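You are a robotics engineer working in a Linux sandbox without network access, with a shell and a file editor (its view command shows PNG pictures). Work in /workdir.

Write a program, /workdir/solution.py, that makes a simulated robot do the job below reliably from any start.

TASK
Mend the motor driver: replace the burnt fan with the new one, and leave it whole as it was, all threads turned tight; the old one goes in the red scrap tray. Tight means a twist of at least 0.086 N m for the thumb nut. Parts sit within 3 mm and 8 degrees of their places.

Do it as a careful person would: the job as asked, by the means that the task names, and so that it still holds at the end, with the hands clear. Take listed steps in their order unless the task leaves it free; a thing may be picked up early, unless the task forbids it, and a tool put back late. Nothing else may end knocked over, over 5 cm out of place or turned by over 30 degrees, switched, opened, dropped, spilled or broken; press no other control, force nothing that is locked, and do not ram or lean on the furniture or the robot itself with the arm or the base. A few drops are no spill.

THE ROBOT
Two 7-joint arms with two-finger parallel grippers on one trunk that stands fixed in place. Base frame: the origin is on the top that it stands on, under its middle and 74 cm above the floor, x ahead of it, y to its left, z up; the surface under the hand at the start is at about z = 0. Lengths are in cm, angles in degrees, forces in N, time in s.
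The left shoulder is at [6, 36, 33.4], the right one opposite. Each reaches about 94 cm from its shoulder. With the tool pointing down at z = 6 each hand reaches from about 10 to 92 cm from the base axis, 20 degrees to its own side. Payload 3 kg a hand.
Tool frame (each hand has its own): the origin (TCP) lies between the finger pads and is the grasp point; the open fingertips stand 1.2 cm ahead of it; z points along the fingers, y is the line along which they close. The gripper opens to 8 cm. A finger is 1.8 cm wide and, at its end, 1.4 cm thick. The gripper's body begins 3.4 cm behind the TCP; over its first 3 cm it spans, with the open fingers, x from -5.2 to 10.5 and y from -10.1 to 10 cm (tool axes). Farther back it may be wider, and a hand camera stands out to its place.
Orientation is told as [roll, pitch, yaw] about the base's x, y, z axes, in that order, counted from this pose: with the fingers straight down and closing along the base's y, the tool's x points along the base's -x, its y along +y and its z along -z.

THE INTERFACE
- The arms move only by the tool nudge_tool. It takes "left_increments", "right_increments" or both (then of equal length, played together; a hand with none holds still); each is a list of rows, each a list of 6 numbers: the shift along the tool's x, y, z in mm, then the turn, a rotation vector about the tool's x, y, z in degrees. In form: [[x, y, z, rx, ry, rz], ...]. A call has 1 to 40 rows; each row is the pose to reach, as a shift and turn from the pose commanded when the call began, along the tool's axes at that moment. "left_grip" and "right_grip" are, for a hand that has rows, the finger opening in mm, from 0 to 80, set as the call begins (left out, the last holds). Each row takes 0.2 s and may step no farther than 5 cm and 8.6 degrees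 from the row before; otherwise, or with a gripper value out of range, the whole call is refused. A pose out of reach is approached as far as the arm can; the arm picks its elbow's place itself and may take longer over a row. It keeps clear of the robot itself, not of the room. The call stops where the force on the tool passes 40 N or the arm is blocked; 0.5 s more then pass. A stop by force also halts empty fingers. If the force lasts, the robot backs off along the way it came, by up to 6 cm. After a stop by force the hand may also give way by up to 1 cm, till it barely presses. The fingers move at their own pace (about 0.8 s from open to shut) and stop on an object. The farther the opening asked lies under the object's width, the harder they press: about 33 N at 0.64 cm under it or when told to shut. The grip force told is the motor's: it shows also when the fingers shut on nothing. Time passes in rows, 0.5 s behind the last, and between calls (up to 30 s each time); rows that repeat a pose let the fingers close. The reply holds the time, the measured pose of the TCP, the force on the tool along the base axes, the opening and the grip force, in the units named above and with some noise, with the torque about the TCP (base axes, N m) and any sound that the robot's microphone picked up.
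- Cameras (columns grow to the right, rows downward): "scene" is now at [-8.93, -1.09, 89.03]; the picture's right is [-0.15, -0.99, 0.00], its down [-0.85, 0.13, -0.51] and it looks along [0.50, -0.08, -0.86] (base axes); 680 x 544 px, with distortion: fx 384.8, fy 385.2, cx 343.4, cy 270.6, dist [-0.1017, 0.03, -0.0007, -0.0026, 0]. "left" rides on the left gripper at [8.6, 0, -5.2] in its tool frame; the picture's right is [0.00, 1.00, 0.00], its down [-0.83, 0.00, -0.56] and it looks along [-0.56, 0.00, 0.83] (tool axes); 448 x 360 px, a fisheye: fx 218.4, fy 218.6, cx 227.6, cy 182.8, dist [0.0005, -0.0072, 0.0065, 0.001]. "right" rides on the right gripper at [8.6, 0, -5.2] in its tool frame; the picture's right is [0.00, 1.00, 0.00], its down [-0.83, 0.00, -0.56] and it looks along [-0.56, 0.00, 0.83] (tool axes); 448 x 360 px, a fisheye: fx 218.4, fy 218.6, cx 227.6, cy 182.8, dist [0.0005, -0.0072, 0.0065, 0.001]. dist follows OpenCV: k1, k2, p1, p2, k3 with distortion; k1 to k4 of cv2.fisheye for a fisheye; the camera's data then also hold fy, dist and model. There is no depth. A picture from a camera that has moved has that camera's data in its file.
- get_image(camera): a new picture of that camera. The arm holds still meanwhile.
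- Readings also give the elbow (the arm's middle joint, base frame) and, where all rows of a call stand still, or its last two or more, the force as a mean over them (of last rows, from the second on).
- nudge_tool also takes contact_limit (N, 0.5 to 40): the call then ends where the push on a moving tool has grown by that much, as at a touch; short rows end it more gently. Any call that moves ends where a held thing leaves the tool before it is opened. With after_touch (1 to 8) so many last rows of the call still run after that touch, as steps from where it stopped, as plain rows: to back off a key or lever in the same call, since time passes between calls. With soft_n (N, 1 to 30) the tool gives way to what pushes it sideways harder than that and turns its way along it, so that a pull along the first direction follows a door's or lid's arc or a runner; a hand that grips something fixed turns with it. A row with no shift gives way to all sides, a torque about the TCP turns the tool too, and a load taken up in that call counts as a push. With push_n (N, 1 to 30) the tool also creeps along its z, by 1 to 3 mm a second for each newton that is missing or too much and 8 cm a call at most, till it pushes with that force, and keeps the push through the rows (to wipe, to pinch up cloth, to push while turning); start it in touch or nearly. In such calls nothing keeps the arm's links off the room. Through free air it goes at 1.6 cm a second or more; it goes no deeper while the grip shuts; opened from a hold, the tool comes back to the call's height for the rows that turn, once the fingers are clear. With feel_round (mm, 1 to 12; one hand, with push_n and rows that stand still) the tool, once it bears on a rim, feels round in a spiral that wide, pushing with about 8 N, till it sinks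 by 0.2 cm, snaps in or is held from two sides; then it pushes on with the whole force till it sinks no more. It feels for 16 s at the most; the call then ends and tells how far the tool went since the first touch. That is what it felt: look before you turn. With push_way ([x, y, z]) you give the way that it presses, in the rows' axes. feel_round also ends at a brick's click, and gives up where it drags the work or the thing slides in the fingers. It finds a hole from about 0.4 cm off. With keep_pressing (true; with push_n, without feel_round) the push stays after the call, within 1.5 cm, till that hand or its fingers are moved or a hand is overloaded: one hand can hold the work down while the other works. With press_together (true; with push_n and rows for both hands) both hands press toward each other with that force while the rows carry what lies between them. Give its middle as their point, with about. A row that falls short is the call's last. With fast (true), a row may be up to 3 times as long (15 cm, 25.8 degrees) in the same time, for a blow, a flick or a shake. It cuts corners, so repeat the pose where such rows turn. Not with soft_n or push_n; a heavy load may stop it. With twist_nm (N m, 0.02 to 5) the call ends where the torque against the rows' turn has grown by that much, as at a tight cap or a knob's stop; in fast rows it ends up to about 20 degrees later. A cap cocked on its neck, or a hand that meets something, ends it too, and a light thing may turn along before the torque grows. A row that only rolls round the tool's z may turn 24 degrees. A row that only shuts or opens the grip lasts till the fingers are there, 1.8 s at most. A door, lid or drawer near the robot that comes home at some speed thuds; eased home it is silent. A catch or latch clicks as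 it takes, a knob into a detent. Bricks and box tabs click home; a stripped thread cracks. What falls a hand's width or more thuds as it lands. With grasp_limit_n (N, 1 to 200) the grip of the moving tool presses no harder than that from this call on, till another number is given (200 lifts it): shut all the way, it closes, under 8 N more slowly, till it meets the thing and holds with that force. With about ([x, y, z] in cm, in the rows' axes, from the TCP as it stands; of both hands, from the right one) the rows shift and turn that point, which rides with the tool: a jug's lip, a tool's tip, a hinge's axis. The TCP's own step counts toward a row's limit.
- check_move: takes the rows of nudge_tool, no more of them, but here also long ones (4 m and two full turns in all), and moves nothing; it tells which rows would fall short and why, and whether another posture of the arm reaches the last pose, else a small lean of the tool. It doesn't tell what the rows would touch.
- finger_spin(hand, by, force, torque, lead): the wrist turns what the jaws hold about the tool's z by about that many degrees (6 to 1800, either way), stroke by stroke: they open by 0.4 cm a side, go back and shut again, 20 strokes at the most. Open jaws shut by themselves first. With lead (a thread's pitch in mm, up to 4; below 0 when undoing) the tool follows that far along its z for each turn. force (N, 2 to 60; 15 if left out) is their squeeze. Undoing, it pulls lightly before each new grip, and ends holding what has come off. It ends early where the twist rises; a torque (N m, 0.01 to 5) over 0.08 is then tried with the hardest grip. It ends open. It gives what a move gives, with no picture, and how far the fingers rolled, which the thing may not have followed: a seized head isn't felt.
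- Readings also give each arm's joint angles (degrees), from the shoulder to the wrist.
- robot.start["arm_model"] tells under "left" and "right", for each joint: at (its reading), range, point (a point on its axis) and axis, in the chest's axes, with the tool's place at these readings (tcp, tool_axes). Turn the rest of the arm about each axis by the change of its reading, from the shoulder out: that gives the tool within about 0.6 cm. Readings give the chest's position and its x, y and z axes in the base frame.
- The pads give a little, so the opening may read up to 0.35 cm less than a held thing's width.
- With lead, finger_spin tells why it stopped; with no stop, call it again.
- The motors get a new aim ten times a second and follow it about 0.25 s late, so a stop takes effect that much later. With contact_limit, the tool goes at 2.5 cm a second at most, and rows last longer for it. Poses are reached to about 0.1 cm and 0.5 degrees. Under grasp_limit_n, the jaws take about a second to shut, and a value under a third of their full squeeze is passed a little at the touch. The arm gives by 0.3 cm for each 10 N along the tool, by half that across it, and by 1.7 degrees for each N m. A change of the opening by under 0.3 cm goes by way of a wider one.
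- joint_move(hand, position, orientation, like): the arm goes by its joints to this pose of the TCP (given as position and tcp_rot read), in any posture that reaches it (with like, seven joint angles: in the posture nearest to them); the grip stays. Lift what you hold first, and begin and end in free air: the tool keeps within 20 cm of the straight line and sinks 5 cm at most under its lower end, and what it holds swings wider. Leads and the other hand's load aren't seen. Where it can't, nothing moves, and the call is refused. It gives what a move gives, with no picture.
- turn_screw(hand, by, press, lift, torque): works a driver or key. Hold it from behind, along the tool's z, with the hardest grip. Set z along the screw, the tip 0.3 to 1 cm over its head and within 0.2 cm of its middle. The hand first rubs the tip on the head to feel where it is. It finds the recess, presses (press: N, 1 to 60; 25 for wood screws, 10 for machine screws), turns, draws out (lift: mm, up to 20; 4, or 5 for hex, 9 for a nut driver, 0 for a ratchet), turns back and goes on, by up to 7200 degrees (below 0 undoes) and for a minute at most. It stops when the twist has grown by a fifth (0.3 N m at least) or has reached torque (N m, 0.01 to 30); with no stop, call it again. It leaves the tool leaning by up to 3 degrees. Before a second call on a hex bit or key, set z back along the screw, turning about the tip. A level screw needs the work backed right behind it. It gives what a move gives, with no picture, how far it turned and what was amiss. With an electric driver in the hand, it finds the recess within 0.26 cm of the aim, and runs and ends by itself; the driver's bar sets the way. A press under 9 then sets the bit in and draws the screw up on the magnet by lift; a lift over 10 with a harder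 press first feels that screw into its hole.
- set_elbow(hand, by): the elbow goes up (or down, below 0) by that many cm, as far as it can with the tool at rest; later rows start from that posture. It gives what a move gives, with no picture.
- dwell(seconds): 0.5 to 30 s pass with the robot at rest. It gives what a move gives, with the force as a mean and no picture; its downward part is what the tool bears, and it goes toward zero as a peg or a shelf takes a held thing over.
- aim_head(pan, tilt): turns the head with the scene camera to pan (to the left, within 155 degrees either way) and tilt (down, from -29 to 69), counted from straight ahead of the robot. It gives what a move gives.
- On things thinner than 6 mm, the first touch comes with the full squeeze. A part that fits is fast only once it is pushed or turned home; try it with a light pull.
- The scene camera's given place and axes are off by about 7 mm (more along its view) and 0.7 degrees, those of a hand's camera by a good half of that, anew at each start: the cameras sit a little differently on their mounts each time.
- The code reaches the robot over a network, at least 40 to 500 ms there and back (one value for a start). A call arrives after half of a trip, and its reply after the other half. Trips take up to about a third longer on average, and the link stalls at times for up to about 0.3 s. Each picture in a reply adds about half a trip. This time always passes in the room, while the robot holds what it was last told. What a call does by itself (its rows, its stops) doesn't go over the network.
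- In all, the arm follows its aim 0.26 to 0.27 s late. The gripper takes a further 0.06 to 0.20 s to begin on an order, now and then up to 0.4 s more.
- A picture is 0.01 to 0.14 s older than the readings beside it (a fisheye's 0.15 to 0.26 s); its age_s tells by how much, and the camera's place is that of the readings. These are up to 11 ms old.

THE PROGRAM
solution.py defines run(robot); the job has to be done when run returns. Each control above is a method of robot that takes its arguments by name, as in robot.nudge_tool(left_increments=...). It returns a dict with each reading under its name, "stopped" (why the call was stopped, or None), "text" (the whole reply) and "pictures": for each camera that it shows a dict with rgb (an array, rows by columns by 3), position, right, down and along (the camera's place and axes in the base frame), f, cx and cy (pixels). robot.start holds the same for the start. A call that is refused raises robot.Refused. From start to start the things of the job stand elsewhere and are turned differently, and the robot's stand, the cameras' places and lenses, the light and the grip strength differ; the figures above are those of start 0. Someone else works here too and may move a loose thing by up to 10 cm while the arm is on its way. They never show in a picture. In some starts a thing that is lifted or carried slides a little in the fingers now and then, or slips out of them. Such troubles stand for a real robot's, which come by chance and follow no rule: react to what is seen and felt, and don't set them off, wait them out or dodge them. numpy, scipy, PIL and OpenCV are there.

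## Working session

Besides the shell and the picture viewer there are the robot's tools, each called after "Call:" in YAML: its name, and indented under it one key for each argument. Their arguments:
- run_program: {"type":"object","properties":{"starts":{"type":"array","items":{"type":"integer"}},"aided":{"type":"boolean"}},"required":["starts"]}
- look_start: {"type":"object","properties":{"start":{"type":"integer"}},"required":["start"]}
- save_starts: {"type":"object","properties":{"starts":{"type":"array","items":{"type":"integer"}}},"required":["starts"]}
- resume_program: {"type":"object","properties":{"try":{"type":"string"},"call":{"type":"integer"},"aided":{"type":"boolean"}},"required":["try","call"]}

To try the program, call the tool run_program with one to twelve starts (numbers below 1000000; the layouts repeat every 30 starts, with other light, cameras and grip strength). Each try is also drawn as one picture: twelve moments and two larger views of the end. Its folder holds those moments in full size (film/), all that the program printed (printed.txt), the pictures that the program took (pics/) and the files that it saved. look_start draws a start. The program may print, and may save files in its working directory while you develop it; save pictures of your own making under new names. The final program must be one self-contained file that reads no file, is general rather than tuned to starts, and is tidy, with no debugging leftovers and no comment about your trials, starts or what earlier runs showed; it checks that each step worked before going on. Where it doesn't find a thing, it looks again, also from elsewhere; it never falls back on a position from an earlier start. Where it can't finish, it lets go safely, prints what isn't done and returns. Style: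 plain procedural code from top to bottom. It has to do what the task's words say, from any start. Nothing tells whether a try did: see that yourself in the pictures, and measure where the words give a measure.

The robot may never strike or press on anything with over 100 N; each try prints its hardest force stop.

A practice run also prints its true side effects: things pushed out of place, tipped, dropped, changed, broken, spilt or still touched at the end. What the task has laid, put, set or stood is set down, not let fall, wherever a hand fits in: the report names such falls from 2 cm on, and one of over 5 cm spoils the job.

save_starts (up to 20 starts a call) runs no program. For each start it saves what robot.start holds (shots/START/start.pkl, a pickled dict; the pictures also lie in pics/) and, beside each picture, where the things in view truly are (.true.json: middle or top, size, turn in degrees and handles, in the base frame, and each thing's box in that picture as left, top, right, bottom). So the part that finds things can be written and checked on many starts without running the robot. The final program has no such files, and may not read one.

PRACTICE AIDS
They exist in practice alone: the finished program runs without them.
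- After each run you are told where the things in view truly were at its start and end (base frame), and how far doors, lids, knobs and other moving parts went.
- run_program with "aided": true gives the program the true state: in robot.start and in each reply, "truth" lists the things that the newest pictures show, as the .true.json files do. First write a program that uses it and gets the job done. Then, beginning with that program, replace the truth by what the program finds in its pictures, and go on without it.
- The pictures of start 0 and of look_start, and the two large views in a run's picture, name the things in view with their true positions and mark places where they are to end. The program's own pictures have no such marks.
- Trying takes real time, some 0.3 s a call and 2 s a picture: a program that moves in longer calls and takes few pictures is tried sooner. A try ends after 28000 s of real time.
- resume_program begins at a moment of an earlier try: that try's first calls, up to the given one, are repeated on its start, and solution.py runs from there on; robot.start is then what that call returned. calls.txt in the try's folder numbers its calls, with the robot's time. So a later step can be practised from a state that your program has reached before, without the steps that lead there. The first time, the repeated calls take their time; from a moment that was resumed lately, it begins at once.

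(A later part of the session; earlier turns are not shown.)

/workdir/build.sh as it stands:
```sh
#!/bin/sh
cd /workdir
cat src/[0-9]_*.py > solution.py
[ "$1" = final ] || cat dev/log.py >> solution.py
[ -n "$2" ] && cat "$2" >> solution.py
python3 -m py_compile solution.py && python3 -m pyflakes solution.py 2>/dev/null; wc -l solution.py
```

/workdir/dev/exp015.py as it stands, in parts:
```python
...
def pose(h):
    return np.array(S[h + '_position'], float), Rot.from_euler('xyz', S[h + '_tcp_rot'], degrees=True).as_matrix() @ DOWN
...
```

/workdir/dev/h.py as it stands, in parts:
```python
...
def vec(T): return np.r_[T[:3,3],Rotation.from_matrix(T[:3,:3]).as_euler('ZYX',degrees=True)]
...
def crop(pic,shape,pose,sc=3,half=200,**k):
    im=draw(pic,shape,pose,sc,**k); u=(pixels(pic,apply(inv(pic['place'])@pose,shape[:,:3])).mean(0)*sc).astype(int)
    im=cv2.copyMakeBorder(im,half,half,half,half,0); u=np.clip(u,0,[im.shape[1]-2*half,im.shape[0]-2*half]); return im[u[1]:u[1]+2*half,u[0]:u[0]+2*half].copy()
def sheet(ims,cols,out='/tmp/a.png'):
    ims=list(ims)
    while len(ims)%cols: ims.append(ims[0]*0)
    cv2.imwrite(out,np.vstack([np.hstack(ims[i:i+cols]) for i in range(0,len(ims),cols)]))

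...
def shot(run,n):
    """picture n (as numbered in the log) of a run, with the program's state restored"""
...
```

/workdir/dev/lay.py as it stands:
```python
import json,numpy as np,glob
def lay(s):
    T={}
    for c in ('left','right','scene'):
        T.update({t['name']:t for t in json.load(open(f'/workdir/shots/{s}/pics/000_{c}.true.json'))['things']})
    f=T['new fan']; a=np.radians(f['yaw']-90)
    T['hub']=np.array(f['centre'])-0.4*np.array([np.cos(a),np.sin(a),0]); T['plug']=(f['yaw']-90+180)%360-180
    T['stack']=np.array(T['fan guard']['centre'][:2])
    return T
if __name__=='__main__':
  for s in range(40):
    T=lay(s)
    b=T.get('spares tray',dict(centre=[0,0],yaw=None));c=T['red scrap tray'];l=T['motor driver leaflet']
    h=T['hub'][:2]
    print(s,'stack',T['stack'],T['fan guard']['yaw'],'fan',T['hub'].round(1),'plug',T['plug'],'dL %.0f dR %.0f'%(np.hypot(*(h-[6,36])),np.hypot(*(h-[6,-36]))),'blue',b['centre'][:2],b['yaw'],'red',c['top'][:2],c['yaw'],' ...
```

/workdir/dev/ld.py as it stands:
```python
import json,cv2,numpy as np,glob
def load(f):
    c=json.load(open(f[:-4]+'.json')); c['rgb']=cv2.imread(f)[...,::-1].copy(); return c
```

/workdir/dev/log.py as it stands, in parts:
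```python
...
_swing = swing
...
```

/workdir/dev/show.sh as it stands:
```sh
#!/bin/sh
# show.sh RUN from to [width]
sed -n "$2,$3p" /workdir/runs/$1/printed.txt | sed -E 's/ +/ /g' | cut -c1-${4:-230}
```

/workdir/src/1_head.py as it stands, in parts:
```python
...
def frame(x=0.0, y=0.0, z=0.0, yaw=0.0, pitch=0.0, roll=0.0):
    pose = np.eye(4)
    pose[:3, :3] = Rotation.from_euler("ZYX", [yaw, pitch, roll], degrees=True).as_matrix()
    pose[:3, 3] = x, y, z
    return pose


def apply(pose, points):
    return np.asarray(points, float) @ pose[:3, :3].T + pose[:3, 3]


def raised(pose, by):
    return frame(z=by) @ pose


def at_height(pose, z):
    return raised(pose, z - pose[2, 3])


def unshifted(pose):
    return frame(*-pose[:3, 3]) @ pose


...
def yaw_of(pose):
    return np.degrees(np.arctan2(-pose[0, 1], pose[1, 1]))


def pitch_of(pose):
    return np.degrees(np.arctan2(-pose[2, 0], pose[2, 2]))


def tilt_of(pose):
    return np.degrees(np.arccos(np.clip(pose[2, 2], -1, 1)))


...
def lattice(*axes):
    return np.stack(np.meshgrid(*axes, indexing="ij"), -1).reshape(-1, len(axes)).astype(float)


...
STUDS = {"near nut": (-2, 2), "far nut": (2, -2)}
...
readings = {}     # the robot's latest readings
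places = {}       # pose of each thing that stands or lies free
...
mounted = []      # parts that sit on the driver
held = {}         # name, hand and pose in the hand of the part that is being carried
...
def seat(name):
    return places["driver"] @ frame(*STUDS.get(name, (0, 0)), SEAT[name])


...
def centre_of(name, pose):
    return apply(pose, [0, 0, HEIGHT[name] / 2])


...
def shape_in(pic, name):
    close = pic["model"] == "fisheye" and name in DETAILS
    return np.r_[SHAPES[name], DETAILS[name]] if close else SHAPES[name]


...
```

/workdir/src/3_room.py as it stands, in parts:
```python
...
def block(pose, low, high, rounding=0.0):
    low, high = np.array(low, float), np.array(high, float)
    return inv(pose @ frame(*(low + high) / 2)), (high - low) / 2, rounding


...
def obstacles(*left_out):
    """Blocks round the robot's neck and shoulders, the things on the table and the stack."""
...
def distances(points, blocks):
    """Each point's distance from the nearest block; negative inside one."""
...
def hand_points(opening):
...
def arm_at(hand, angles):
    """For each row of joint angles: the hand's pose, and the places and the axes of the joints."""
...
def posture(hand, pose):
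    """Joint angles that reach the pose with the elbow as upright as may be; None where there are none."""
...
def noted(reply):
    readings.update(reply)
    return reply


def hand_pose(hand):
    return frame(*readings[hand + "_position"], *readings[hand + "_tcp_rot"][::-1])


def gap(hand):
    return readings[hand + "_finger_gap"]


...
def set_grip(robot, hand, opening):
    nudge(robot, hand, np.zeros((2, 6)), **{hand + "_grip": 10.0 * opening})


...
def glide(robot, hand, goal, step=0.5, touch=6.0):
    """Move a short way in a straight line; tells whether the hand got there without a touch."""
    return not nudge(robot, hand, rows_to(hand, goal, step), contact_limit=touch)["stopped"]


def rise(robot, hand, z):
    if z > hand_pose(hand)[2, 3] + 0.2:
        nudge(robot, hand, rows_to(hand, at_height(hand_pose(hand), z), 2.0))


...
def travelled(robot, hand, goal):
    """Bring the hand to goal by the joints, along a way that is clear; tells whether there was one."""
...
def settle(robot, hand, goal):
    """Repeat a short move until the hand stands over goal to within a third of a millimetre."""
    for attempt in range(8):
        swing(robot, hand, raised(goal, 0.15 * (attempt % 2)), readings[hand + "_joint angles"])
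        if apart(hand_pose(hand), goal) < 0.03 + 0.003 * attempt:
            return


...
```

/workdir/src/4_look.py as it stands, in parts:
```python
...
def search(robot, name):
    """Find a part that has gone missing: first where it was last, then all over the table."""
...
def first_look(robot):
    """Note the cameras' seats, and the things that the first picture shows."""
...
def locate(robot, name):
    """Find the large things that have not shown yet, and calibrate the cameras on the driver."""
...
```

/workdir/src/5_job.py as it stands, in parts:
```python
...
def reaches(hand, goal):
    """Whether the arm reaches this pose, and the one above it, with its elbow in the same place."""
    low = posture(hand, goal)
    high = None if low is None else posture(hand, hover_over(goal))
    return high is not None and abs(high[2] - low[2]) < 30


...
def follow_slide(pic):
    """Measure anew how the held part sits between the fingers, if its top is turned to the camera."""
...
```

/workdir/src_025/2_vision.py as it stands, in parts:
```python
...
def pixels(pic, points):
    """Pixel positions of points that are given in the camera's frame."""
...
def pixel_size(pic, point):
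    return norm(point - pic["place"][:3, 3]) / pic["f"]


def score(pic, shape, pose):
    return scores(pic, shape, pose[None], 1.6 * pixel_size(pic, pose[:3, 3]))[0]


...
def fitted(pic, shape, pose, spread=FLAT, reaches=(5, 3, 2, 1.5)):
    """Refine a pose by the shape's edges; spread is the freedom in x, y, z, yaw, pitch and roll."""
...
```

View /tmp/a.png

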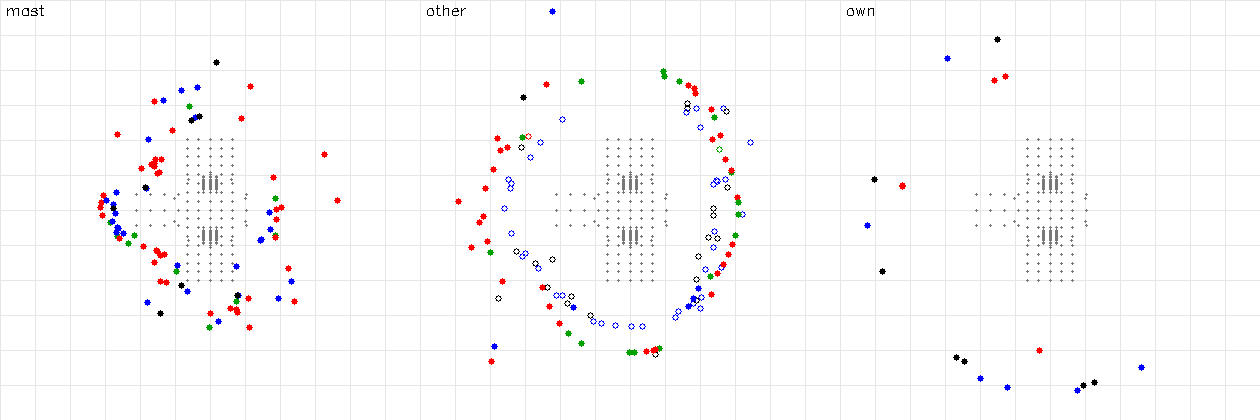

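```bash
cd /workdir && cat > dev/p2.py <<'EOF'
from h import *
import re
B=pickle.load(open('/tmp/B.pkl','rb'))
readings.update(pickle.load(open('/workdir/shots/0/start.pkl','rb')))
_fr=forearm_room
forearm_room=lambda j: np.full(len(j),9.)
def feats(hand,pose):
    pts=apply(pose,hand_points(5)); s=1 if hand=='left' else -1
    dm=distances(pts,[block(frame(pitch=-10),(0,0,0),(0,0,90))]).min()
    def ax(y,lo,hi): return distances(pts,[block(frame(6,y),(0,0,lo),(0,0,hi))]).min()
    a=posture(hand,pose)
    if a is None: return None
    _,j,_=arm_at(hand,a[None]); mid=j[0,5]+np.linspace(0,1,9)[:,None]*(j[0,3]-j[0,5])
    return dict(dm=dm,do=ax(-36*s,0,34),dol=ax(-36*s,0,6),dw=ax(36*s,0,34),dwl=ax(36*s,0,6),j=a,fm=distances(mid,[block(frame(pitch=-10),(0,0,0),(0,0,90))]).min(),z=pose[2,3],pitch=pitch_of(pose))
for b in B: b['f']=feats(b['hand'],b['pose'])
B=[b for b in B if b['f']]
for b in B:
    s=1 if b['hand']=='left' else -1; b['g']='mast' if b['target'][1]==0 else 'own' if b['target'][1]==36*s else 'other'
q=lambda v: np.round(np.percentile(v,[0,10,50,90,100]),1)
M=[b for b in B if b['g']=='mast']
print('mast dm',len(M),q([b['f']['dm'] for b in M]))
for b in sorted(M,key=lambda b:-b['f']['dm']):
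    f=b['f']
    if f['dm']>5.6: print('  dm %.1f fm %.1f z %.0f p %.0f'%(f['dm'],f['fm'],f['z'],f['pitch']),b['hand'][0],np.round(f['j']).astype(int),b['alt'],np.round(vec(b['pose'])[[0,1,3]]))
for why in ("other arm","body"):
    O=[b for b in B if b['g']=='other' and why in b['why']]
    print(why,len(O),'do',q([b['f']['do'] for b in O]),'dol',q([b['f']['dol'] for b in O]))
for b in B:
    f=b['f']
    if b['g']=='own': print('  own dw %.1f dwl %.1f z %.0f p %.0f'%(f['dw'],f['dwl'],f['z'],f['pitch']),np.round(f['j']).astype(int),b['alt'])
pickle.dump(B,open('/tmp/B2.pkl','wb'))
EOF
cd dev && python3 p2.py
```

```text
mast dm 134 [ 0.5  1.3  3.1  6.6 12.4]
  dm 12.4 fm 20.8 z 2 p 0 l [111  30 -50 164 -79 -23  -4] False [  13.   11. -147.]
  dm 12.0 fm 21.0 z 2 p 0 l [112  29 -50 167 -74 -23 -27] False [  12.   12. -166.]
  dm 11.6 fm 22.7 z 5 p -25 r [  31   40   50  125  -65   62 -200] False [ 19.  11. -33.]
  dm 10.2 fm 21.4 z 20 p -0 l [ 101   -9  -25  150   -6   38 -201] False [16. -6. 77.]
  dm 9.5 fm 20.5 z 2 p -25 l [  73   21    0  147  -53   31 -203] False [19.  1. 34.]
  dm 9.0 fm 27.0 z 2 p 0 l [ 89  17 -25 172 -45 -10  13] False [ 13.  10. -97.]
  dm 8.8 fm 26.4 z 2 p -0 r [ 90  18 -25 171 -45 -11 108] False [ 12. -10.   3.]
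  dm 8.1 fm 23.9 z 13 p 0 l [120 -22 -50 172 -38  28  -7] True [  10.    6. -114.]
  dm 7.3 fm 24.3 z 2 p -0 r [ 94  19 -25 167 -60  -9 -49] False [ 10.  -9. 179.]
  dm 7.3 fm 17.2 z 2 p -0 l [  78   24    0  145    0   11 -199] False [15. -8. 83.]
  dm 7.1 fm 21.8 z 5 p 45 l [ 73  22   0 140  25  61  11] False [ 10.   3. -41.]
  dm 7.0 fm 19.1 z 20 p -25 l [ 109  -26  -25  162  -28   66 -200] False [12.  9. 55.]
  dm 6.6 fm 19.2 z 5 p 45 r [ 76  20   0 144  83  45  22] False [  8.   7. -23.]
  dm 6.6 fm 27.4 z 2 p 0 l [ 86  19 -25 168 -57  -9  43] False [ 13.   9. -76.]
  dm 6.6 fm 21.9 z 2 p -0 l [  74   16    0  169    0   -5 -200] False [14.  7. 86.]
  dm 6.3 fm 21.1 z 13 p -0 l [  77  -11    0  168    0   23 -195] False [14.  4. 88.]
  dm 6.1 fm 19.6 z 5 p 45 r [ 74  15   0 154  97  43  15] False [  9.   1. -34.]
  dm 6.0 fm 13.1 z 5 p -25 r [  86   16    0  149   69   26 -144] False [  8.   4. 165.]
  dm 5.9 fm 20.5 z 5 p 0 r [  47   18   25  151  -32   15 -184] False [ 14.   4. -74.]
  dm 5.8 fm 21.2 z 13 p -0 l [ 100   -9  -25  166  -10   23 -201] False [13.  2. 74.]
other arm 102 do [ 3.2  4.9  7.1 10.5 14.7] dol [ 8.2 11.9 13.9 19.8 25.7]
body 95 do [ 5.3  7.8  9.4 11.1 20.2] dol [ 8.6  9.2 10.1 12.8 22.5]
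  own dw 9.5 dwl 10.1 z 2 p -25 [  28   12    0  170 -125   26 -177] False
  own dw 27.7 dwl 27.7 z 2 p -0 [ 83  21   0 156   0   3  99] False
  own dw 10.4 dwl 10.4 z 2 p -25 [  13   10    0  171   99   25 -183] False
  own dw 10.5 dwl 10.6 z 2 p 20 [  61   11    0  170 -109   20    1] False
  own dw 9.1 dwl 9.1 z 2 p 45 [ 44  16   0 170 108  47  -9] False
  own dw 30.7 dwl 30.7 z 2 p 45 [ 82  30   0 133  41  57  16] True
  own dw 26.4 dwl 31.7 z 20 p 0 [ 92 -18   0 160   0  38  23] False
  own dw 9.5 dwl 10.2 z 2 p -25 [  43   10    0  170 -125   25 -179] False
```

```bash
cd /workdir && cat > dev/p3.py <<'EOF'
from h import *
import re
def feats(hand,a):
    P,j,ax=arm_at(hand,np.array([a],float)); pts=apply(P[0],hand_points(5)); s=1 if hand=='left' else -1
    mast=[block(frame(pitch=-10),(0,0,0),(0,0,90))]
    def d(y,lo,hi): return distances(pts,[block(frame(6,y),(0,0,lo),(0,0,hi))]).min()
    mid=j[0,5]+np.linspace(0,1,9)[:,None]*(j[0,3]-j[0,5])
    return np.array([distances(pts,mast).min(),distances(mid,mast).min(),d(-36*s,0,34),d(-36*s,0,6),d(36*s,0,34),a[5],a[3]])
acc=[];ref=[]
for d in sorted(glob.glob('/workdir/runs/02[2-5]_start*')):
    s=int(d.split('start')[-1]); readings.update(pickle.load(open(f'/workdir/shots/{s}/start.pkl','rb')))
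    try: log=pickle.load(open(d+'/log.pkl','rb'))
    except Exception: continue
    for e in log:
        if 'readings' in e and e['camera']!='scene': a=e['readings'][e['camera']+'_joint angles']; acc.append((feats(e['camera'],a),e['camera'],a,vec(e['hand'])))
    seen=set()
    for l in open(d+'/printed.txt'):
        m=re.search(r'REFUSED (\w+) (\[.*?\]) \[(.*)\]',l)
        if m:
            v=np.round(eval(m.group(2))); k=tuple(v[[0,1,3]])
            if k in seen: continue
            seen.add(k); a=[float(x) for x in m.group(3).split()]; ref.append((feats(m.group(1),a),m.group(1),a,v))
print('dm fm do dol dw j6 j4')
A=np.array([a[0] for a in acc]); print(len(A)); print(np.round(np.percentile(A,[0,0.5,2,5],axis=0),1))
for r in ref: print('ref',np.round(r[0],1),r[1][0],np.array(r[2],int),r[3][:5].astype(int))
for r in sorted(acc,key=lambda r:r[0][1])[:6]: print('acc',np.round(r[0],1),r[1][0],np.array(r[2],int),r[3][:5].astype(int))
EOF
cd dev && python3 p3.py
```

```text
dm fm do dol dw j6 j4
1698
[[  4.8  11.5   7.6  10.3  17.4   0.4  56.3]
 [  7.   14.1   8.9  11.9  19.7   1.4  80.3]
 [  8.9  16.6  11.4  14.1  21.5   4.9  97.6]
 [ 10.5  19.3  14.5  17.3  23.3  13.6 112.3]]
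ref [  9.7  15.6  18.7  21.9  33.1  28.  150. ] l [ 84   2   0 150   0  28 -96] [ 10  -7  14 180   0]
ref [ 28.3  34.8  35.   37.2  40.6  48.  133. ] l [  51   10    0  133   66   48 -128] [  32  -10   19 -128  -44]
ref [ 12.8  21.8  11.1  18.5  40.7 105.  101. ] l [ 77  39   0 101  -2 105  -1] [ 16  -5  12 -79  65]
ref [  8.1  15.   15.9  19.   35.9  28.  145. ] l [ 85   7   0 145   0  28  85] [ 10 -10  13   0   0]
ref [  8.9  14.5  11.9  11.9  40.   18.  135. ] l [ 84  27   1 135  -2  18  87] [ 10 -14   3   0   0]
ref [ 15.   15.7   8.9  14.6  47.4  38.  121. ] r [ 87  21   0 121   0  38  -3] [ 9 22 14 90  0]
ref [ 14.   17.5  10.2  22.   44.9  40.  128. ] r [ 85   5   0 128  19  40 -68] [  9  20  25 139 -15]
ref [ 13.2  14.9   8.6  13.7  47.9  38.  122. ] r [ 88  21   0 122   0  38 -47] [  8  22  14 135   0]
ref [  6.9  13.9  20.1  23.1  31.7  27.  153. ] l [ 87   0   0 153   0  27 -93] [  8  -6  14 180   0]
ref [  4.9  15.   23.6  26.2  32.8  28.  150. ] l [ 85   2   0 150   0  28  -5] [ 10  -7  14 -90   0]
ref [  6.8  14.6  22.2  24.7  31.9  27.  155. ] l [  86   -1    0  155    0   27 -139] [  9  -5  14 135   0]
ref [  7.8  14.9  20.4  22.7  31.3  26.  153. ] l [ 85   2   0 153   0  26 -95] [ 10  -6  13 180   0]
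ref [27.7 22.2  8.5 13.5 57.  46.  99. ] l [77 35  0 99  0 46 55] [ 21 -29  13 -21   0]
ref [26.9 27.5  9.1  9.4 59.  43.  96. ] l [  54   48   25   96  -27   43 -198] [ 22 -29   5  69   0]
ref [43.4 31.4 25.3 34.  64.8 43.  77. ] r [ 58  52   0  77 -62  43 -77] [  53   28   13 -180   45]
ref [ 12.3  29.   30.4  32.5  23.4  62.  153. ] l [ 60   2   0 153  46  62  24] [13  4 13  0 47]
ref [  9.   18.   21.2  24.7  25.   22.  143. ] l [105  10 -25 143 152  22  23] [ 16 -11  13  90  47]
ref [  6.9  13.2  14.2  16.9  37.7  53.  135. ] l [ 89  16   0 135 -66  53 -38] [  17  -12   13 -180   47]
ref [ 11.2  13.8  10.2  13.9  41.9  55.  127. ] l [ 89  21   0 127 -64  55 -41] [  17  -16   13 -180   47]
ref [ 16.2  20.5  11.3  31.3  43.2  31.  133. ] l [ 81  -7   0 133 -16  31  33] [ 16 -19  34 -60 -25]
ref [ 11.5  13.6  10.1  22.   41.9  63.  128. ] l [ 91   7   0 128 -57  63 -53] [ 17 -16  25 180  49]
ref [  8.8  14.8  15.5  15.6  36.5  14.  142. ] l [ 83  23   0 142   1  14  82] [ 12 -10   3   0   0]
acc [ 14.6  11.5  20.8  20.9  42.9  35.3 132.9] l [128  41 -50 132  61  35 118] [22 -9  3 89  0]
acc [ 10.6  12.8  10.1  10.3  41.9  54.9 122.2] l [ 87  33   2 122 -72  54 -29] [ 17 -16   4 179  50]
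acc [  9.2  12.8  17.5  17.6  36.9  22.1 137.9] l [116  30 -31 137  44  22  91] [16 -9  3 45  0]
acc [ 10.6  13.   10.1  13.6  41.9  57.8 126.8] l [ 87  21   2 126 -66  57 -38] [ 17 -15  13 179  50]
acc [ 14.7  13.1  23.9  26.1  39.   48.1 142.6] l [154  41 -80 142  59  48 118] [21 -5 13 90  0]
acc [ 10.8  13.2  10.   13.6  41.9  57.  126.8] l [ 87  21   3 126 -65  57 -39] [ 17 -15  13 179  48]
```

```bash
cd /workdir && dev/show.sh 025_start19 84 200 215 | grep -v -E 'route|travelled|fallen_pose|is_on_studs'
```

```text
 430 roll 180 23 -> None at [34.18,4.39,10.62,178.9,0.2,-0.1] j3 34 gap 3.17 F[0.4, 0.5, 1.1] T0.02 
 444 roll 180 23 -> None at [34.06,4.38,10.61,178.8,0.1,-0.3] j3 35 gap 3.17 F[0.0, 0.1, -0.5] T0.05 
 459 roll 180 23 -> None at [34.04,4.36,10.69,178.7,0.1,-0.2] j3 35 gap 3.17 F[-0.4, -0.3, -0.3] T0.0 
 473 roll 180 23 -> None at [34.11,4.37,10.68,178.6,0.3,0.0] j3 36 gap 3.17 F[0.0, 0.5, 0.7] T0.01 
 484 spin -1 force=35 -> it has come off its thread and is still held at [34.06,4.42,11.23,-1.0,-0.1,0.1] j3 17 gap 1.94 F[-0.7, 0.2, -1.4] T0.01 fingers rolled: -180.0 / strokes: 2 / stopped: it has come off its th
 484 take_hold left far nut [34.06,4.42,9.78,-1.0,-0.1,0.1] [0.0,0.0,1.45,0.0,0.0,0.0] -> None [-0.0,0.0,-1.45,0.0,0.0,0.0]
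 487 set_grip left 2.60 -> None at [34.05,4.42,12.49,-1.0,-0.1,0.1] j3 17 gap 2.62 F[0.2, 0.2, -0.1] T0.0 
 487 ! glide left [34.06,4.42,12.55,-1.0,-0.1,0.1] 0.30 12 the far nut has slipped out of the fingers
Setback: the far nut has slipped out of the fingers.
 489 glide left [34.05,4.42,13.0,-1.0,-0.1,0.1] touch=15 -> True at [34.05,4.4,12.97,-1.0,-0.1,0.1] j3 17 gap 2.62 F[-0.3, 0.0, 0.1] T-0.03 
 493 picture 13 left dust filter (32.1, 6.4, 7.5) y-90.0 t0; fan guard (32.1, 6.4, 8.4) y-90.0 t0; thumb nut (34.1, 4.4, 9.9) y83.0 t0; burnt fan (31.7, 6.4, 6.0) y-90.0 t0; motor driver (31.0, 8.9, 4.8) y-90.0 t0
 493 aligned_by_lid pic [31.98,6.36,-0.0,-0.57,0.0,-0.0] -> [32.1,6.41,-0.0,0.02,0.0,-0.0] 
 493 is_seated pic far nut -> False 
 493 > search far nut
 493 > examine far nut 11
 497 picture 14 left 
 504 picture 15 left 
 509 picture 16 left 
 515 picture 17 left 
 515 settled (pic pic pic pic) far nut [34.19,4.11,8.96,164.16,4.49,7.34] -> [34.16,4.21,10.35,180.0,0.0,180.0] 
 515 examine far nut 11 -> True 
 515 > pick_up far nut
 515 best_grip far nut () -> (left [-0.41,-0.41,0.13,45.0,35.0,180.0] 3.20) 
 553 set_grip left 3.20 -> None at [34.58,3.79,13.75,135.1,-35.0,0.0] j3 3 gap 3.19 F[-0.3, 0.2, 1.0] T-0.06 
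 554 picture 18 left 
 554 best_grip far nut () -> (left [-0.41,-0.41,0.13,45.0,35.0,180.0] 3.20) 
 569 settle left [34.57,3.8,13.72,135.0,-35.0,-0.0] -> None at [34.58,3.79,13.75,135.1,-35.0,0.0] j3 3 gap 3.19 F[-0.1, -0.8, -0.5] T0.01 
 571 glide left [34.57,3.8,12.42,135.0,-35.0,-0.0] -> True at [34.53,3.89,12.36,135.0,-35.0,0.0] j3 4 gap 3.19 F[-0.8, -0.2, 0.7] T0.01 
 572 settle left [34.57,3.8,11.92,135.0,-35.0,-0.0] -> None at [34.59,3.78,11.93,135.0,-35.0,0.0] j3 6 gap 3.19 F[0.6, 0.5, -0.1] T0.0 
 574 glide left [34.57,3.8,10.22,135.0,-35.0,-0.0] 0.30 4 -> True at [34.53,3.8,10.16,135.1,-35.0,0.0] j3 6 gap 3.19 F[0.0, 1.7, 0.1] T-0.01 
 575 set_grip left 0 -> None at [34.61,3.86,10.16,134.9,-34.9,0.2] j3 6 gap 1.97 F[2.3, 1.8, 0.2] T-0.04 
 575 take_hold left far nut [34.16,4.21,10.35,180.0,0.0,180.0] [-0.41,-0.41,0.13,45.0,35.0,180.0] -> None [0.57,0.0,-0.16,180.0,-34.9,180.0]
 577 glide left [34.61,3.86,13.66,134.9,-34.9,0.2] touch=12 -> False at [34.5,3.86,10.42,135.1,-35.0,0.0] j3 6 gap 1.97 F[0.4, 1.1, -0.6] T-0.01 stopped in row 3 (left hand): the force on the tool changed by as much
 577 > put_down 
 577 resting_place far nut () -> [48.0,22.69,1.11,-89.98,-82.0,-180.0] 
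 597 picture 19 left dust filter (32.0, 6.4, 7.5) y-91.0 t0; fan guard (32.0, 6.4, 8.4) y-91.0 t0; thumb nut (48.0, 22.3, 12.3) y5.0 t84; burnt fan (31.6, 6.4, 6.0) y-91.0 t0; motor driver (31.0, 8.9, 4.8) y-91.0 t0
 597 follow_slide pic -> None [0.57,0.0,-0.16,180.0,-34.9,180.0]
 597 is_bare pic [48.0,22.69,1.11,-89.98,-82.0,-180.0] -> True 
 601 picture 20 left thumb nut (48.0, 22.3, 2.9) y5.0 t84
 601 follow_slide pic -> None [0.57,0.0,-0.16,180.0,-34.9,180.0]
 603 glide left [48.0,22.42,2.14,90.02,47.1,0.0] touch=4 -> True at [47.97,22.45,2.22,90.3,47.1,0.4] j3 1 gap 1.97 F[-0.1, 0.2, -0.8] T-0.04 
 605 glide left [48.0,22.42,1.04,90.02,47.1,0.0] 0.08 2.50 -> False at [48.0,22.52,1.71,90.3,47.2,0.4] j3 1 gap 1.97 F[-0.5, 0.7, -0.2] T-0.01 stopped in row 8 (left hand): the force on the tool changed by as much a
 607 set_grip left 3.00 -> None at [48.08,22.5,1.7,90.3,47.2,0.4] j3 1 gap 3.01 F[-1.0, -0.8, 0.4] T0.01 
 609 glide left [48.08,22.5,4.7,90.3,47.2,0.4] touch=15 -> True at [48.05,22.39,4.66,90.3,47.1,0.4] j3 1 gap 3.01 F[0.9, -0.5, -0.9] T-0.02 
 613 glide left [48.05,22.39,13.0,90.3,47.1,0.4] touch=15 -> True at [47.99,22.43,13.01,90.4,47.1,0.4] j3 -0 gap 3.01 F[-0.4, 0.1, -0.5] T0.01 
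 613 > search far nut
 613 > examine far nut 11
 650 picture 21 left thumb nut (48.1, 22.5, 1.0) y0.0 t90
 667 picture 22 left 
 678 picture 23 left 
 703 picture 24 left 
 703 settled (pic pic pic pic) far nut [48.18,21.67,0.98,5.52,80.98,-88.69] -> [48.18,21.67,0.98,94.22,89.79,0.0] 
 703 examine far nut 11 -> True 
 703 > pick_up far nut
 703 best_grip far nut () -> (left [-0.73,0.0,1.29,180.0,65.0,0.0] 3.20) 
 738 set_grip left 3.20 -> None at [48.07,22.96,13.0,-85.6,-24.6,-0.2] j3 1 gap 3.23 F[-0.3, 0.2, -0.7] T0.03 
 740 picture 25 left 
 740 best_grip far nut () -> (left [-0.73,0.0,1.29,180.0,65.0,0.0] 3.20) 
 744 settle left [48.08,22.96,13.0,-85.78,-24.79,0.0] -> None at [48.07,22.96,13.0,-85.6,-24.6,-0.2] j3 1 gap 3.23 F[0.0, 0.3, -0.7] T0.01 
 749 glide left [48.08,22.96,3.91,-85.78,-24.79,0.0] -> True at [48.15,22.88,3.92,-85.9,-24.7,0.3] j3 5 gap 3.23 F[0.2, 0.0, 0.2] T0.01 
 751 settle left [48.08,22.96,3.41,-85.78,-24.79,0.0] -> None at [48.08,22.94,3.54,-85.9,-24.7,0.3] j3 5 gap 3.23 F[0.3, 0.8, 0.3] T0.0 
 753 glide left [48.08,22.96,1.71,-85.78,-24.79,0.0] 0.30 4 -> True at [48.14,23.01,1.78,-85.7,-24.6,-0.3] j3 6 gap 3.23 F[0.5, 0.2, -0.2] T-0.01 
 755 set_grip left 0 -> None at [48.11,23.01,1.75,-85.7,-24.6,-0.3] j3 6 gap 1.90 F[-0.5, 0.5, -0.1] T0.0 
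 755 take_hold left far nut [48.18,21.67,0.98,94.22,89.79,0.0] [-0.73,0.0,1.29,180.0,65.0,0.0] -> None [0.9,-0.0,-1.25,0.0,-65.19,-0.0]
 760 glide left [48.11,23.01,13.0,-85.7,-24.6,-0.3] touch=12 -> True at [48.05,23.04,12.95,-85.7,-24.6,-0.3] j3 2 gap 1.90 F[1.2, 0.1, -0.2] T-0.01 
 760 > put_down 
 760 resting_place far nut () -> [50.0,22.22,0.14,90.02,-18.0,0.0] 
 769 set_grip left 2.60 -> None at [48.65,22.82,13.36,28.4,20.0,-0.1] j3 -2 gap 2.59 F[-0.6, 0.2, 0.0] T0.01 
 769 swing ended the far nut has slipped out of the fingers at [48.65,22.82,13.36,28.4,20.0,-0.1] j3 -2 gap 2.59 F[-0.6, 0.2, 0.0] T0.01 goal [50.0,22.53,13.0,90.02,47.19,0.0]
 769 ! put_down the far nut has slipped out of the fingers
Setback: the far nut has slipped out of the fingers.
 769 > search far nut
 769 > examine far nut 11
```

```bash
cd /workdir && dev/show.sh 025_start19 200 665 170 | grep -E 'settled|take_hold|slipped out of the fingers\.|resting_place|thumb nut \([^)]*, [0-2]\.[0-9]\)|Setback|heard' | sed -E 's/dust filter[^;]*;//; s/fan guard[^;]*;//; s/\(pic[ pic]*\)//' | cut -c1-150 | head -60
```

```text
 806 picture 26 left thumb nut (53.1, 20.4, 0.7) y29.0 t180; motor driver leaflet (54.8, -4.5, 13.3) y-97.0 t0
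 834 settled  far nut [52.94,20.48,1.48,-4.17,-4.84,177.93] -> [53.0,20.45,1.48,180.0,0.0,180.0] 
 897 take_hold left far nut [53.0,20.45,1.48,180.0,0.0,180.0] [0.14,0.53,-0.23,-105.0,25.0,-180.0] -> None [0.34,0.0,-0.46,180.0,-24.7,180.0]
 902 resting_place far nut () -> [50.67,28.0,1.31,-179.98,-72.0,-180.0] 
 935 picture 31 left thumb nut (50.3, 27.9, 1.0) y90.0 t90; motor driver leaflet (54.8, -4.8, 13.3) y-97.0 t0
 959 settled  far nut [51.04,27.88,0.99,96.99,80.46,-82.73] -> [51.04,27.88,0.99,179.82,88.8,0.0] 
 1060 take_hold right far nut [51.04,27.88,0.99,179.82,88.8,0.0] [-0.73,0.0,1.29,180.0,65.0,0.0] -> None [0.76,-0.0,-1.26,0.0,-65.1,-0.0]
 1065 resting_place far nut () -> [53.76,28.0,0.21,-179.98,-20.0,0.0] 
 1080 resting_place far nut (([53.76,28.0,0.21,-179.98,-20.0,0.0] 2.50 20)) -> [17.83,6.17,0.21,135.02,-20.0,0.0] 
Setback: the far nut has slipped out of the fingers.
 1102 picture 43 left thumb nut (15.7, 8.2, 0.7) y-91.0 t180
 1121 settled  far nut [15.74,8.19,1.45,-97.45,0.13,176.27] -> [15.69,8.2,1.45,180.0,0.0,180.0] 
 1188 take_hold left far nut [15.69,8.2,1.45,180.0,0.0,180.0] [0.27,-0.48,-0.23,120.0,25.0,180.0] -> None [0.42,0.0,-0.51,180.0,-25.1,180.0]
Setback: the far nut has slipped out of the fingers.
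 1206 picture 48 left thumb nut (15.8, 8.1, 0.7) y-117.0 t180
 1220 settled  far nut [15.76,8.14,1.45,119.52,3.28,-179.52] -> [15.77,8.1,1.45,180.0,0.0,180.0] 
 1283 take_hold left far nut [15.77,8.1,1.45,180.0,0.0,180.0] [0.27,-0.48,-0.23,120.0,25.0,180.0] -> None [0.43,0.0,-0.42,-180.0,-25.0,-180.0]
Setback: the far nut has slipped out of the fingers.
 1301 picture 53 left thumb nut (15.9, 8.1, 0.7) y-111.0 t180
 1316 settled  far nut [15.84,8.13,1.47,9.93,-1.92,175.52] -> [15.87,8.08,1.48,180.0,0.0,180.0] 
 1379 take_hold left far nut [15.87,8.08,1.48,180.0,0.0,180.0] [0.27,-0.48,-0.23,120.0,25.0,180.0] -> None [0.32,0.0,-0.43,180.0,-24.9,180.0]
 1384 resting_place far nut () -> [12.67,4.0,1.31,-179.98,-72.0,-180.0] 
 1396 resting_place far nut (([12.67,4.0,1.31,-179.98,-72.0,-180.0] 2.50 20)) -> [16.0,-11.33,1.31,-89.98,-72.0,-180.0] 
Setback: the far nut has slipped out of the fingers.
 1421 picture 58 left thumb nut (16.3, -19.8, 0.7) y-82.0 t180
 1488 settled  far nut [16.32,-19.78,1.4,-129.86,0.0,-180.0] -> [16.32,-19.78,1.4,180.0,0.0,180.0] 
 1533 take_hold left far nut [16.32,-19.78,1.4,180.0,0.0,180.0] [0.27,0.48,-0.23,-120.0,25.0,-180.0] -> None [0.34,0.0,-0.4,-180.0,-24.8,-180.0]
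 1539 resting_place far nut () -> [17.33,-12.0,1.31,0.02,-72.0,180.0] 
 1550 resting_place far nut (([17.33,-12.0,1.31,0.02,-72.0,180.0] 2.50 20)) -> [17.33,-16.0,1.31,0.02,-72.0,180.0] 
 1583 picture 69 left thumb nut (17.7, -16.6, 1.0) y88.0 t90
 1603 settled  far nut [16.91,-16.57,0.99,85.85,73.19,87.68] -> [16.91,-16.57,0.99,-1.93,89.33,0.0] 
 1654 take_hold left far nut [16.91,-16.57,0.99,-1.93,89.33,0.0] [-1.18,0.0,1.5,180.0,65.0,0.0] -> None [0.81,-0.0,-1.71,0.0,-65.03,-0.0]
 1659 resting_place far nut () -> [17.81,-12.0,0.13,-179.98,-16.0,0.0] 
 1669 resting_place far nut (([17.81,-12.0,0.13,-179.98,-16.0,0.0] 2.50 20)) -> [17.81,-16.0,0.13,-179.98,-16.0,0.0] 
Setback: the left hand has no clear way.
 1682 resting_place far nut () -> [17.74,-12.0,0.17,179.98,-22.0,0.01] 
 1691 resting_place far nut (([17.74,-12.0,0.17,179.98,-22.0,0.01] 2.50 20)) -> [17.74,-16.0,0.17,179.98,-22.0,0.01] 
```

```bash
cd /workdir && cat > dev/g5.py <<'EOF'
from h import *
ims=[]
for ns,c in (((14,15,16,17),(34.1,4.4,9.9)),((21,22,23,24),(48.1,22.5,1.0))):
    for n in ns:
        pic=shot('025_start19',n); u=pixels(pic,apply(inv(pic['place']),np.array(c)))
        s=pixel_size(pic,np.array(c)); k=0.0133
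        M=np.array([[k/s,0,u[0]-150*k/s],[0,k/s,u[1]-150*k/s]])
        ims.append(cv2.warpAffine(pic['rgb'][...,::-1],M,(300,300),flags=cv2.INTER_CUBIC|cv2.WARP_INVERSE_MAP))
        cv2.putText(ims[-1],'%d yaw %.0f'%(n,yaw_of(hand_pose('left'))),(3,14),0,0.5,(255,255,255))
sheet(ims,4)
EOF
cd dev && python3 g5.py
```

```text
(no output)
```

View /tmp/a.png

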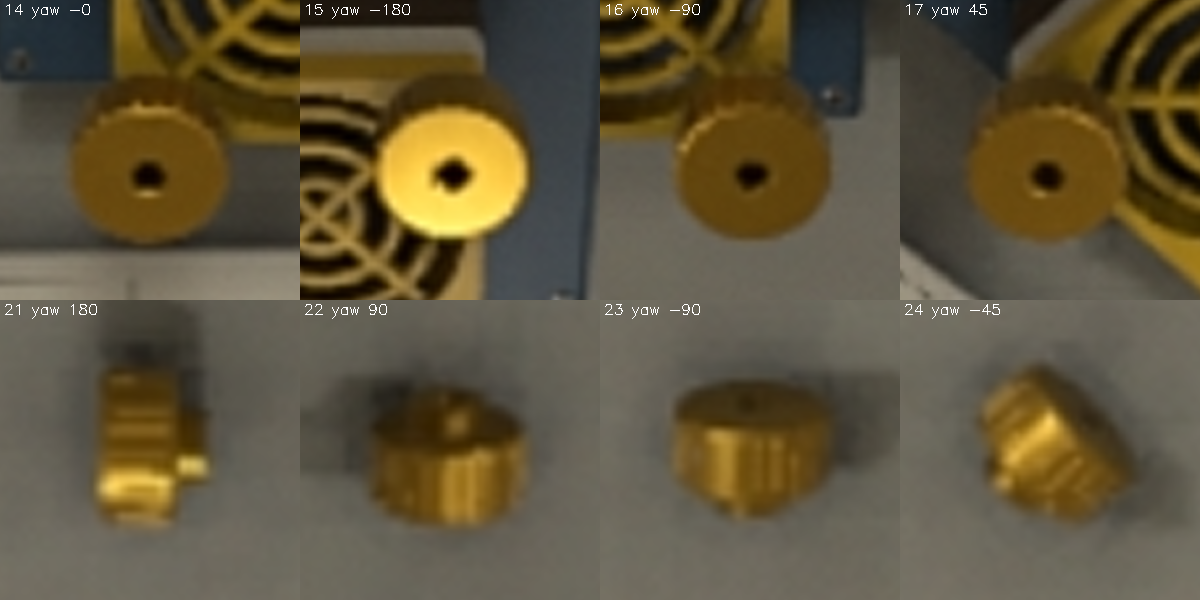

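```bash
cd /workdir && cat > dev/x_pad.py <<'EOF'

def _run(robot):
    noted(robot.start); mounted[:] = ["burnt fan", "filter", "guard", *STUDS]
    first_look(robot); locate(robot, "driver")
    if abs(places['driver'][1, 3] - 1.3) < 1:
        name = 'near nut'
        for dx, z in [(0, z) for z in (10.25, 10.7, 10.9, 11.0, 11.1, 11.2, 11.3, 11.4)] + [(x, z) for x in (0.45, 0.7, 0.9, 1.1, -0.7) for z in (10.25, 10.9, 11.1)]:
            goal = at_height(seat(name) @ frame(dx), z)
            set_grip(robot, 'left', 3.2); _swing(robot, 'left', raised(goal, 1.5), readings['left_joint angles']); settle(robot, 'left', goal)
            set_grip(robot, 'left', 0); g = gap('left'); noted(robot.dwell(seconds=1.5))
            print('PAD', np.round((inv(seat(name)) @ hand_pose('left'))[:3, 3] - [0, 0, 1.4], 2), g, gap('left'), readings['left_ft_force'], readings['left_finger_force'])
        set_grip(robot, 'left', 3.2); rise(robot, 'left', 14)
        return
    set_grip(robot, 'left', 3.0)
    blocks = obstacles()
    for lean in (0, 25, 40, 50, 60, 70, 80, -20, -27, -33, -40):
        for x, y, yaw in sorted(lattice(np.arange(20, 56, 4), np.arange(-10, 40, 4), range(0, 360, 45)), key=lambda s: abs(s[0] - 42) + abs(s[1] - 20)):
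            goal = frame(x, y, 1.5, yaw, lean)
            if distances(apply(goal, hand_points(3)), blocks).min() > 3 and reaches('left', goal) and travelled(robot, 'left', at_height(goal, 13)):
                glide(robot, 'left', at_height(goal, max(0, -apply(unshifted(goal), hand_points(3))[:, 2].min()) + 0.8), touch=3)
                glide(robot, 'left', at_height(goal, 0), 0.12, 3)
                noted(robot.dwell(seconds=1))
                h = hand_pose('left')
                print('LEAN', lean, 'z %.2f' % h[2, 3], 'model %.2f' % -apply(unshifted(h), hand_points(3))[:, 2].min(), readings['left_ft_force'], readings['left_ft_torque'], (x, y, yaw))
                glide(robot, 'left', at_height(goal, 13), touch=15)
                break
EOF
./build.sh dev dev/x_pad.py
```

```text
1688 solution.py
```

Call:
run_program:
  starts: [15,3]
  aided: true

```text
start 15: the program ran to its end; ended at 241 s after 174 calls; force stops 0; side effects: none; picture: runs/027_start15/film.png
truly, at the start (base frame, cm): new fan middle [41.0, 23.9, 1.0], turned -90.0 degrees; dust filter middle [32.1, 1.3, 7.4], turned -90.0 degrees; fan guard middle [32.1, 1.3, 8.3], turned -90.0 degrees; thumb nut middle [30.1, 3.3, 9.5], turned -90.0 degrees; thumb nut middle [34.1, -0.7, 9.5], turned -90.0 degrees; burnt fan middle [31.7, 1.3, 6.0], turned -90.0 degrees; red scrap tray top [29.4, -20.5, 0.4], turned -102.0 degrees; motor driver leaflet middle [58.9, 3.0, 13.3], turned -82.0 degrees; scrap tray middle [29.4, -20.5, 1.5], turned -102.0 degrees; new fan rotor middle [41.4, 23.9, 1.0], turned to 0.0 degrees (shut 0.0, open 360.0); motor driver middle [31.0, 3.8, 4.8], turned -90.0 degrees
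truly, at the end (base frame, cm): new fan middle [41.0, 23.9, 1.0], turned -90.0 degrees; dust filter middle [32.0, 1.3, 7.4], turned -90.0 degrees; fan guard middle [32.0, 1.3, 8.3], turned -90.0 degrees; thumb nut middle [30.0, 3.3, 9.5], turned -88.0 degrees; thumb nut middle [34.0, -0.7, 9.5], turned -90.0 degrees; burnt fan middle [31.6, 1.3, 6.0], turned -90.0 degrees; red scrap tray top [29.4, -20.5, 0.4], turned -102.0 degrees; motor driver middle [30.9, 3.8, 4.8], turned -90.0 degrees; spares tray middle [25.0, 21.6, 0.7], turned -56.0 degrees; scrap tray middle [29.4, -20.5, 1.5], turned -102.0 degrees; new fan rotor middle [41.4, 23.9, 1.0], turned to 0.0 degrees (shut 0.0, open 360.0); motor driver leaflet middle [58.9, 3.0, 13.3], turned -82.0 degrees
truly, parts that move: new fan rotor turns from 0 (shut) to 360 (open) degrees: 0 at the start, 0 to 0 on the way, 0 at the end

start 3: the program ran to its end; ended at 271 s after 81 calls; force stops 0; side effects: none; picture: runs/027_start3/film.png
truly, at the start (base frame, cm): new fan middle [39.1, 7.0, 1.0], turned -23.0 degrees; dust filter middle [27.1, 6.3, 7.4], turned -90.0 degrees; fan guard middle [27.1, 6.3, 8.3], turned -90.0 degrees; thumb nut middle [25.1, 8.3, 9.5], turned -90.0 degrees; thumb nut middle [29.1, 4.3, 9.5], turned -90.0 degrees; burnt fan middle [26.7, 6.3, 6.0], turned -90.0 degrees; red scrap tray top [25.3, -13.2, 0.4], turned -122.0 degrees; motor driver leaflet middle [55.9, 4.2, 13.3], turned -91.0 degrees
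truly, at the end (base frame, cm): new fan middle [39.1, 7.0, 1.0], turned -23.0 degrees; dust filter middle [27.1, 6.3, 7.4], turned -90.0 degrees; fan guard middle [27.1, 6.3, 8.3], turned -90.0 degrees; thumb nut middle [25.1, 8.3, 9.5], turned -90.0 degrees; thumb nut middle [29.1, 4.3, 9.5], turned -90.0 degrees; burnt fan middle [26.7, 6.3, 6.0], turned -90.0 degrees; red scrap tray top [25.3, -13.2, 0.4], turned -122.0 degrees; spares tray middle [23.9, 27.6, 0.7], turned -65.0 degrees; new fan rotor middle [39.2, 7.4, 1.0], turned to 0.0 degrees (shut 0.0, open 360.0); motor driver middle [26.0, 8.8, 4.8], turned -90.0 degrees; motor driver leaflet middle [55.9, 4.2, 13.3], turned -91.0 degrees
truly, parts that move: new fan rotor turns from 0 (shut) to 360 (open) degrees: 0 at the start, 0 to 0 on the way, 0 at the end
```

```bash
cd /workdir && grep -h -E '^(PAD|LEAN)' runs/027_start*/printed.txt | sed 's/np.float64//g' | cut -c1-130
```

```text
PAD [0.01 0.01 0.16] 1.94 1.94 [0.0, -0.9, -0.1] 26.4
PAD [-0.01 -0.01  0.66] 1.94 1.94 [-0.6, -1.2, -0.5] 26.2
PAD [-0.   0.   0.8] 1.91 1.91 [-0.2, 2.7, -0.4] 25.9
PAD [-0.   -0.01  0.81] 1.93 1.93 [-0.2, 0.0, 0.4] 26.3
PAD [0.01 0.   0.92] 1.9 1.9 [-0.7, 0.0, 0.2] 26.0
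PAD [-0.02 -0.01  0.99] 1.91 1.91 [0.3, 0.2, 0.7] 25.9
PAD [-0.   -0.03  1.27] 0.0 0.0 [0.2, -0.9, 0.7] 19.9
PAD [-0.02 -0.02  1.33] 0.02 0.02 [-0.1, 0.1, 0.4] 20.9
PAD [0.42 0.02 0.18] 1.94 1.94 [-0.3, -1.6, 0.1] 25.8
PAD [0.45 0.01 0.7 ] 1.92 1.92 [-0.6, 1.1, 0.6] 26.2
PAD [0.43 0.02 0.97] 1.89 1.89 [0.0, 1.6, -0.4] 26.2
PAD [0.7  0.01 0.  ] 1.94 1.94 [-0.4, -1.1, -0.2] 26.0
PAD [0.67 0.02 0.72] 1.92 1.92 [-0.2, 1.8, 0.3] 25.8
PAD [0.71 0.01 0.88] 1.93 1.93 [0.4, 1.9, 0.3] 26.2
PAD [0.93 0.01 0.17] 1.91 1.9 [0.8, -0.7, -0.3] 26.3
PAD [0.9  0.02 0.67] 1.88 1.88 [-0.3, -0.6, -0.3] 26.8
PAD [0.89 0.   0.86] 1.91 1.91 [-0.3, 0.1, 0.1] 25.7
PAD [1.14 0.02 0.19] 1.81 1.83 [0.1, 0.7, 0.4] 26.1
PAD [1.13 0.02 0.74] 1.77 1.77 [0.1, -0.1, 0.4] 26.2
PAD [ 1.67 -0.04  1.27] 0.01 0.01 [8.4, 0.4, 0.1] 20.1
PAD [-0.74  0.01  0.07] 1.95 1.95 [0.1, 0.7, -0.4] 26.0
PAD [-0.69  0.02  0.73] 1.94 1.94 [-0.2, 1.3, 0.4] 26.0
PAD [-0.67  0.    1.03] 1.94 1.94 [0.4, 1.7, -0.9] 26.2
LEAN 0 z 1.25 model 1.21 [0.0, 0.4, -0.3] [0.0, 0.01, 0.02] ((40.0), (26.0), (0.0))
LEAN 25 z 1.50 model 1.47 [-0.4, -0.9, 1.3] [0.02, 0.01, 0.0] ((44.0), (30.0), (90.0))
LEAN 40 z 1.52 model 1.51 [-0.2, 0.2, 1.0] [0.02, 0.0, 0.03] ((40.0), (34.0), (90.0))
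LEAN 50 z 1.49 model 1.77 [0.5, -0.3, 0.1] [-0.02, -0.03, 0.01] ((40.0), (34.0), (90.0))
LEAN 60 z 2.24 model 2.79 [-0.3, -0.2, 0.1] [0.04, -0.04, -0.01] ((40.0), (34.0), (90.0))
LEAN 70 z 3.36 model 3.73 [0.4, 0.5, 0.1] [0.01, 0.04, 0.0] ((44.0), (30.0), (90.0))
LEAN 80 z 4.36 model 4.54 [-0.5, 0.4, 0.2] [0.02, -0.03, -0.01] ((44.0), (30.0), (90.0))
LEAN -20 z 1.48 model 1.44 [-0.9, -0.3, 1.0] [0.03, 0.01, -0.01] ((44.0), (30.0), (315.0))
LEAN -27 z 1.51 model 1.76 [-0.8, -0.4, 0.6] [0.03, -0.02, 0.01] ((44.0), (30.0), (270.0))
LEAN -33 z 1.52 model 2.89 [0.3, -0.5, 0.8] [-0.03, 0.0, 0.02] ((40.0), (34.0), (270.0))
LEAN -40 z 2.37 model 4.13 [1.0, -0.3, 0.2] [0.04, 0.0, 0.01] ((40.0), (34.0), (270.0))
```

```bash
cd /workdir && cat > dev/g6.py <<'EOF'
from h import *
# held-part pictures: truth against the fits
TRUE = {"new fan": "new fan", "burnt fan": "burnt fan", "guard": "fan guard", "filter": "dust filter", "near nut": "thumb nut", "far nut": "thumb nut"}
def items(pattern):
    for d in sorted(glob.glob('/workdir/runs/'+pattern)):
        run=d.split('/')[-1]; log=pickle.load(open(d+'/log.pkl','rb'))
        for n,e in enumerate(log,1):
            if e['held'] and e['camera']==e['held']['hand'] and e['truth']:
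                ts=[t for t in e['truth'] if t['name']==TRUE[e['held']['name']] and norm(np.array(t['centre'])-e['hand'][:3,3])<3.5]
                if ts: yield run,n,e,min(ts,key=lambda t:norm(np.array(t['centre'])-e['hand'][:3,3]))
if __name__=='__main__':
    ims=[]
    for run,n,e,t in items('02[35]_start*'):
        if e['held']['name'] not in STUDS or run=='025_start19': continue
        pic=shot(run,n); name=held['name']; before=held['pose'].copy(); follow_slide(pic); p=hand_pose(held['hand'])@held['pose']
        err=centre_of(name,p)-t['centre']; de=tilt_of(p)-t['tilt']
        if norm(err)>0.2 or abs(de)>3:
            sh=shape_in(pic,name); known=hand_pose(held['hand'])@before
            print(run,n,err.round(2),'tilt %.0f true %d'%(tilt_of(p),t['tilt']),'score %.2f known %.2f'%(score(pic,sh,p),score(pic,sh,fitted(pic,sh,known,(0.3,0.2,0.2,1,3,3),(3,2,1.5)))),vec(before).round(2))
            if len(ims)<8: ims.append(crop(pic,sh,p,5,150,edges=False))
    sheet(ims,4)
EOF
cd dev && OMP_NUM_THREADS=1 python3 g6.py
```

```text
023_start7 58 [-0.18 -0.06  0.08] tilt 0 true 0 score 0.80 known 0.80 [-0.1  -0.01 -1.4  -0.   -0.2   0.1 ]
023_start8 13 [-0.24 -0.    0.16] tilt 4 true 0 score 0.66 known 0.63 [ 0.    0.   -1.45  0.    0.    0.  ]
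023_start8 14 [-0.22  0.03  0.1 ] tilt 0 true 4 score 0.65 known 0.66 [-0.3   0.01 -1.23 -0.    3.92  0.04]
025_start12 9 [-0.01 -0.39  0.44] tilt 20 true 0 score 0.56 known 0.49 [ 0.    0.   -1.45  0.    0.    0.  ]
025_start12 10 [-0.02 -0.17  0.14] tilt 20 true 20 score 0.52 known 0.35 [ -0.26   0.01  -0.99   0.   -19.45   0.72]
025_start15 13 [-0.05 -0.37  0.48] tilt 24 true 0 score 0.55 known 0.46 [ 0.    0.   -1.45  0.    0.    0.  ]
025_start3 9 [-0.2   0.02  0.11] tilt 3 true 0 score 0.84 known 0.23 [-0.    0.   -1.45  0.    0.    0.  ]
025_start4 13 [ 0.03 -0.33  0.34] tilt 11 true 0 score 0.58 known 0.48 [-0.    0.   -1.45  0.    0.    0.  ]
025_start4 14 [-0.02 -0.12  0.16] tilt 11 true 10 score 0.65 known 0.38 [ -0.2   -0.01  -1.    -0.   -10.72  -0.05]
```

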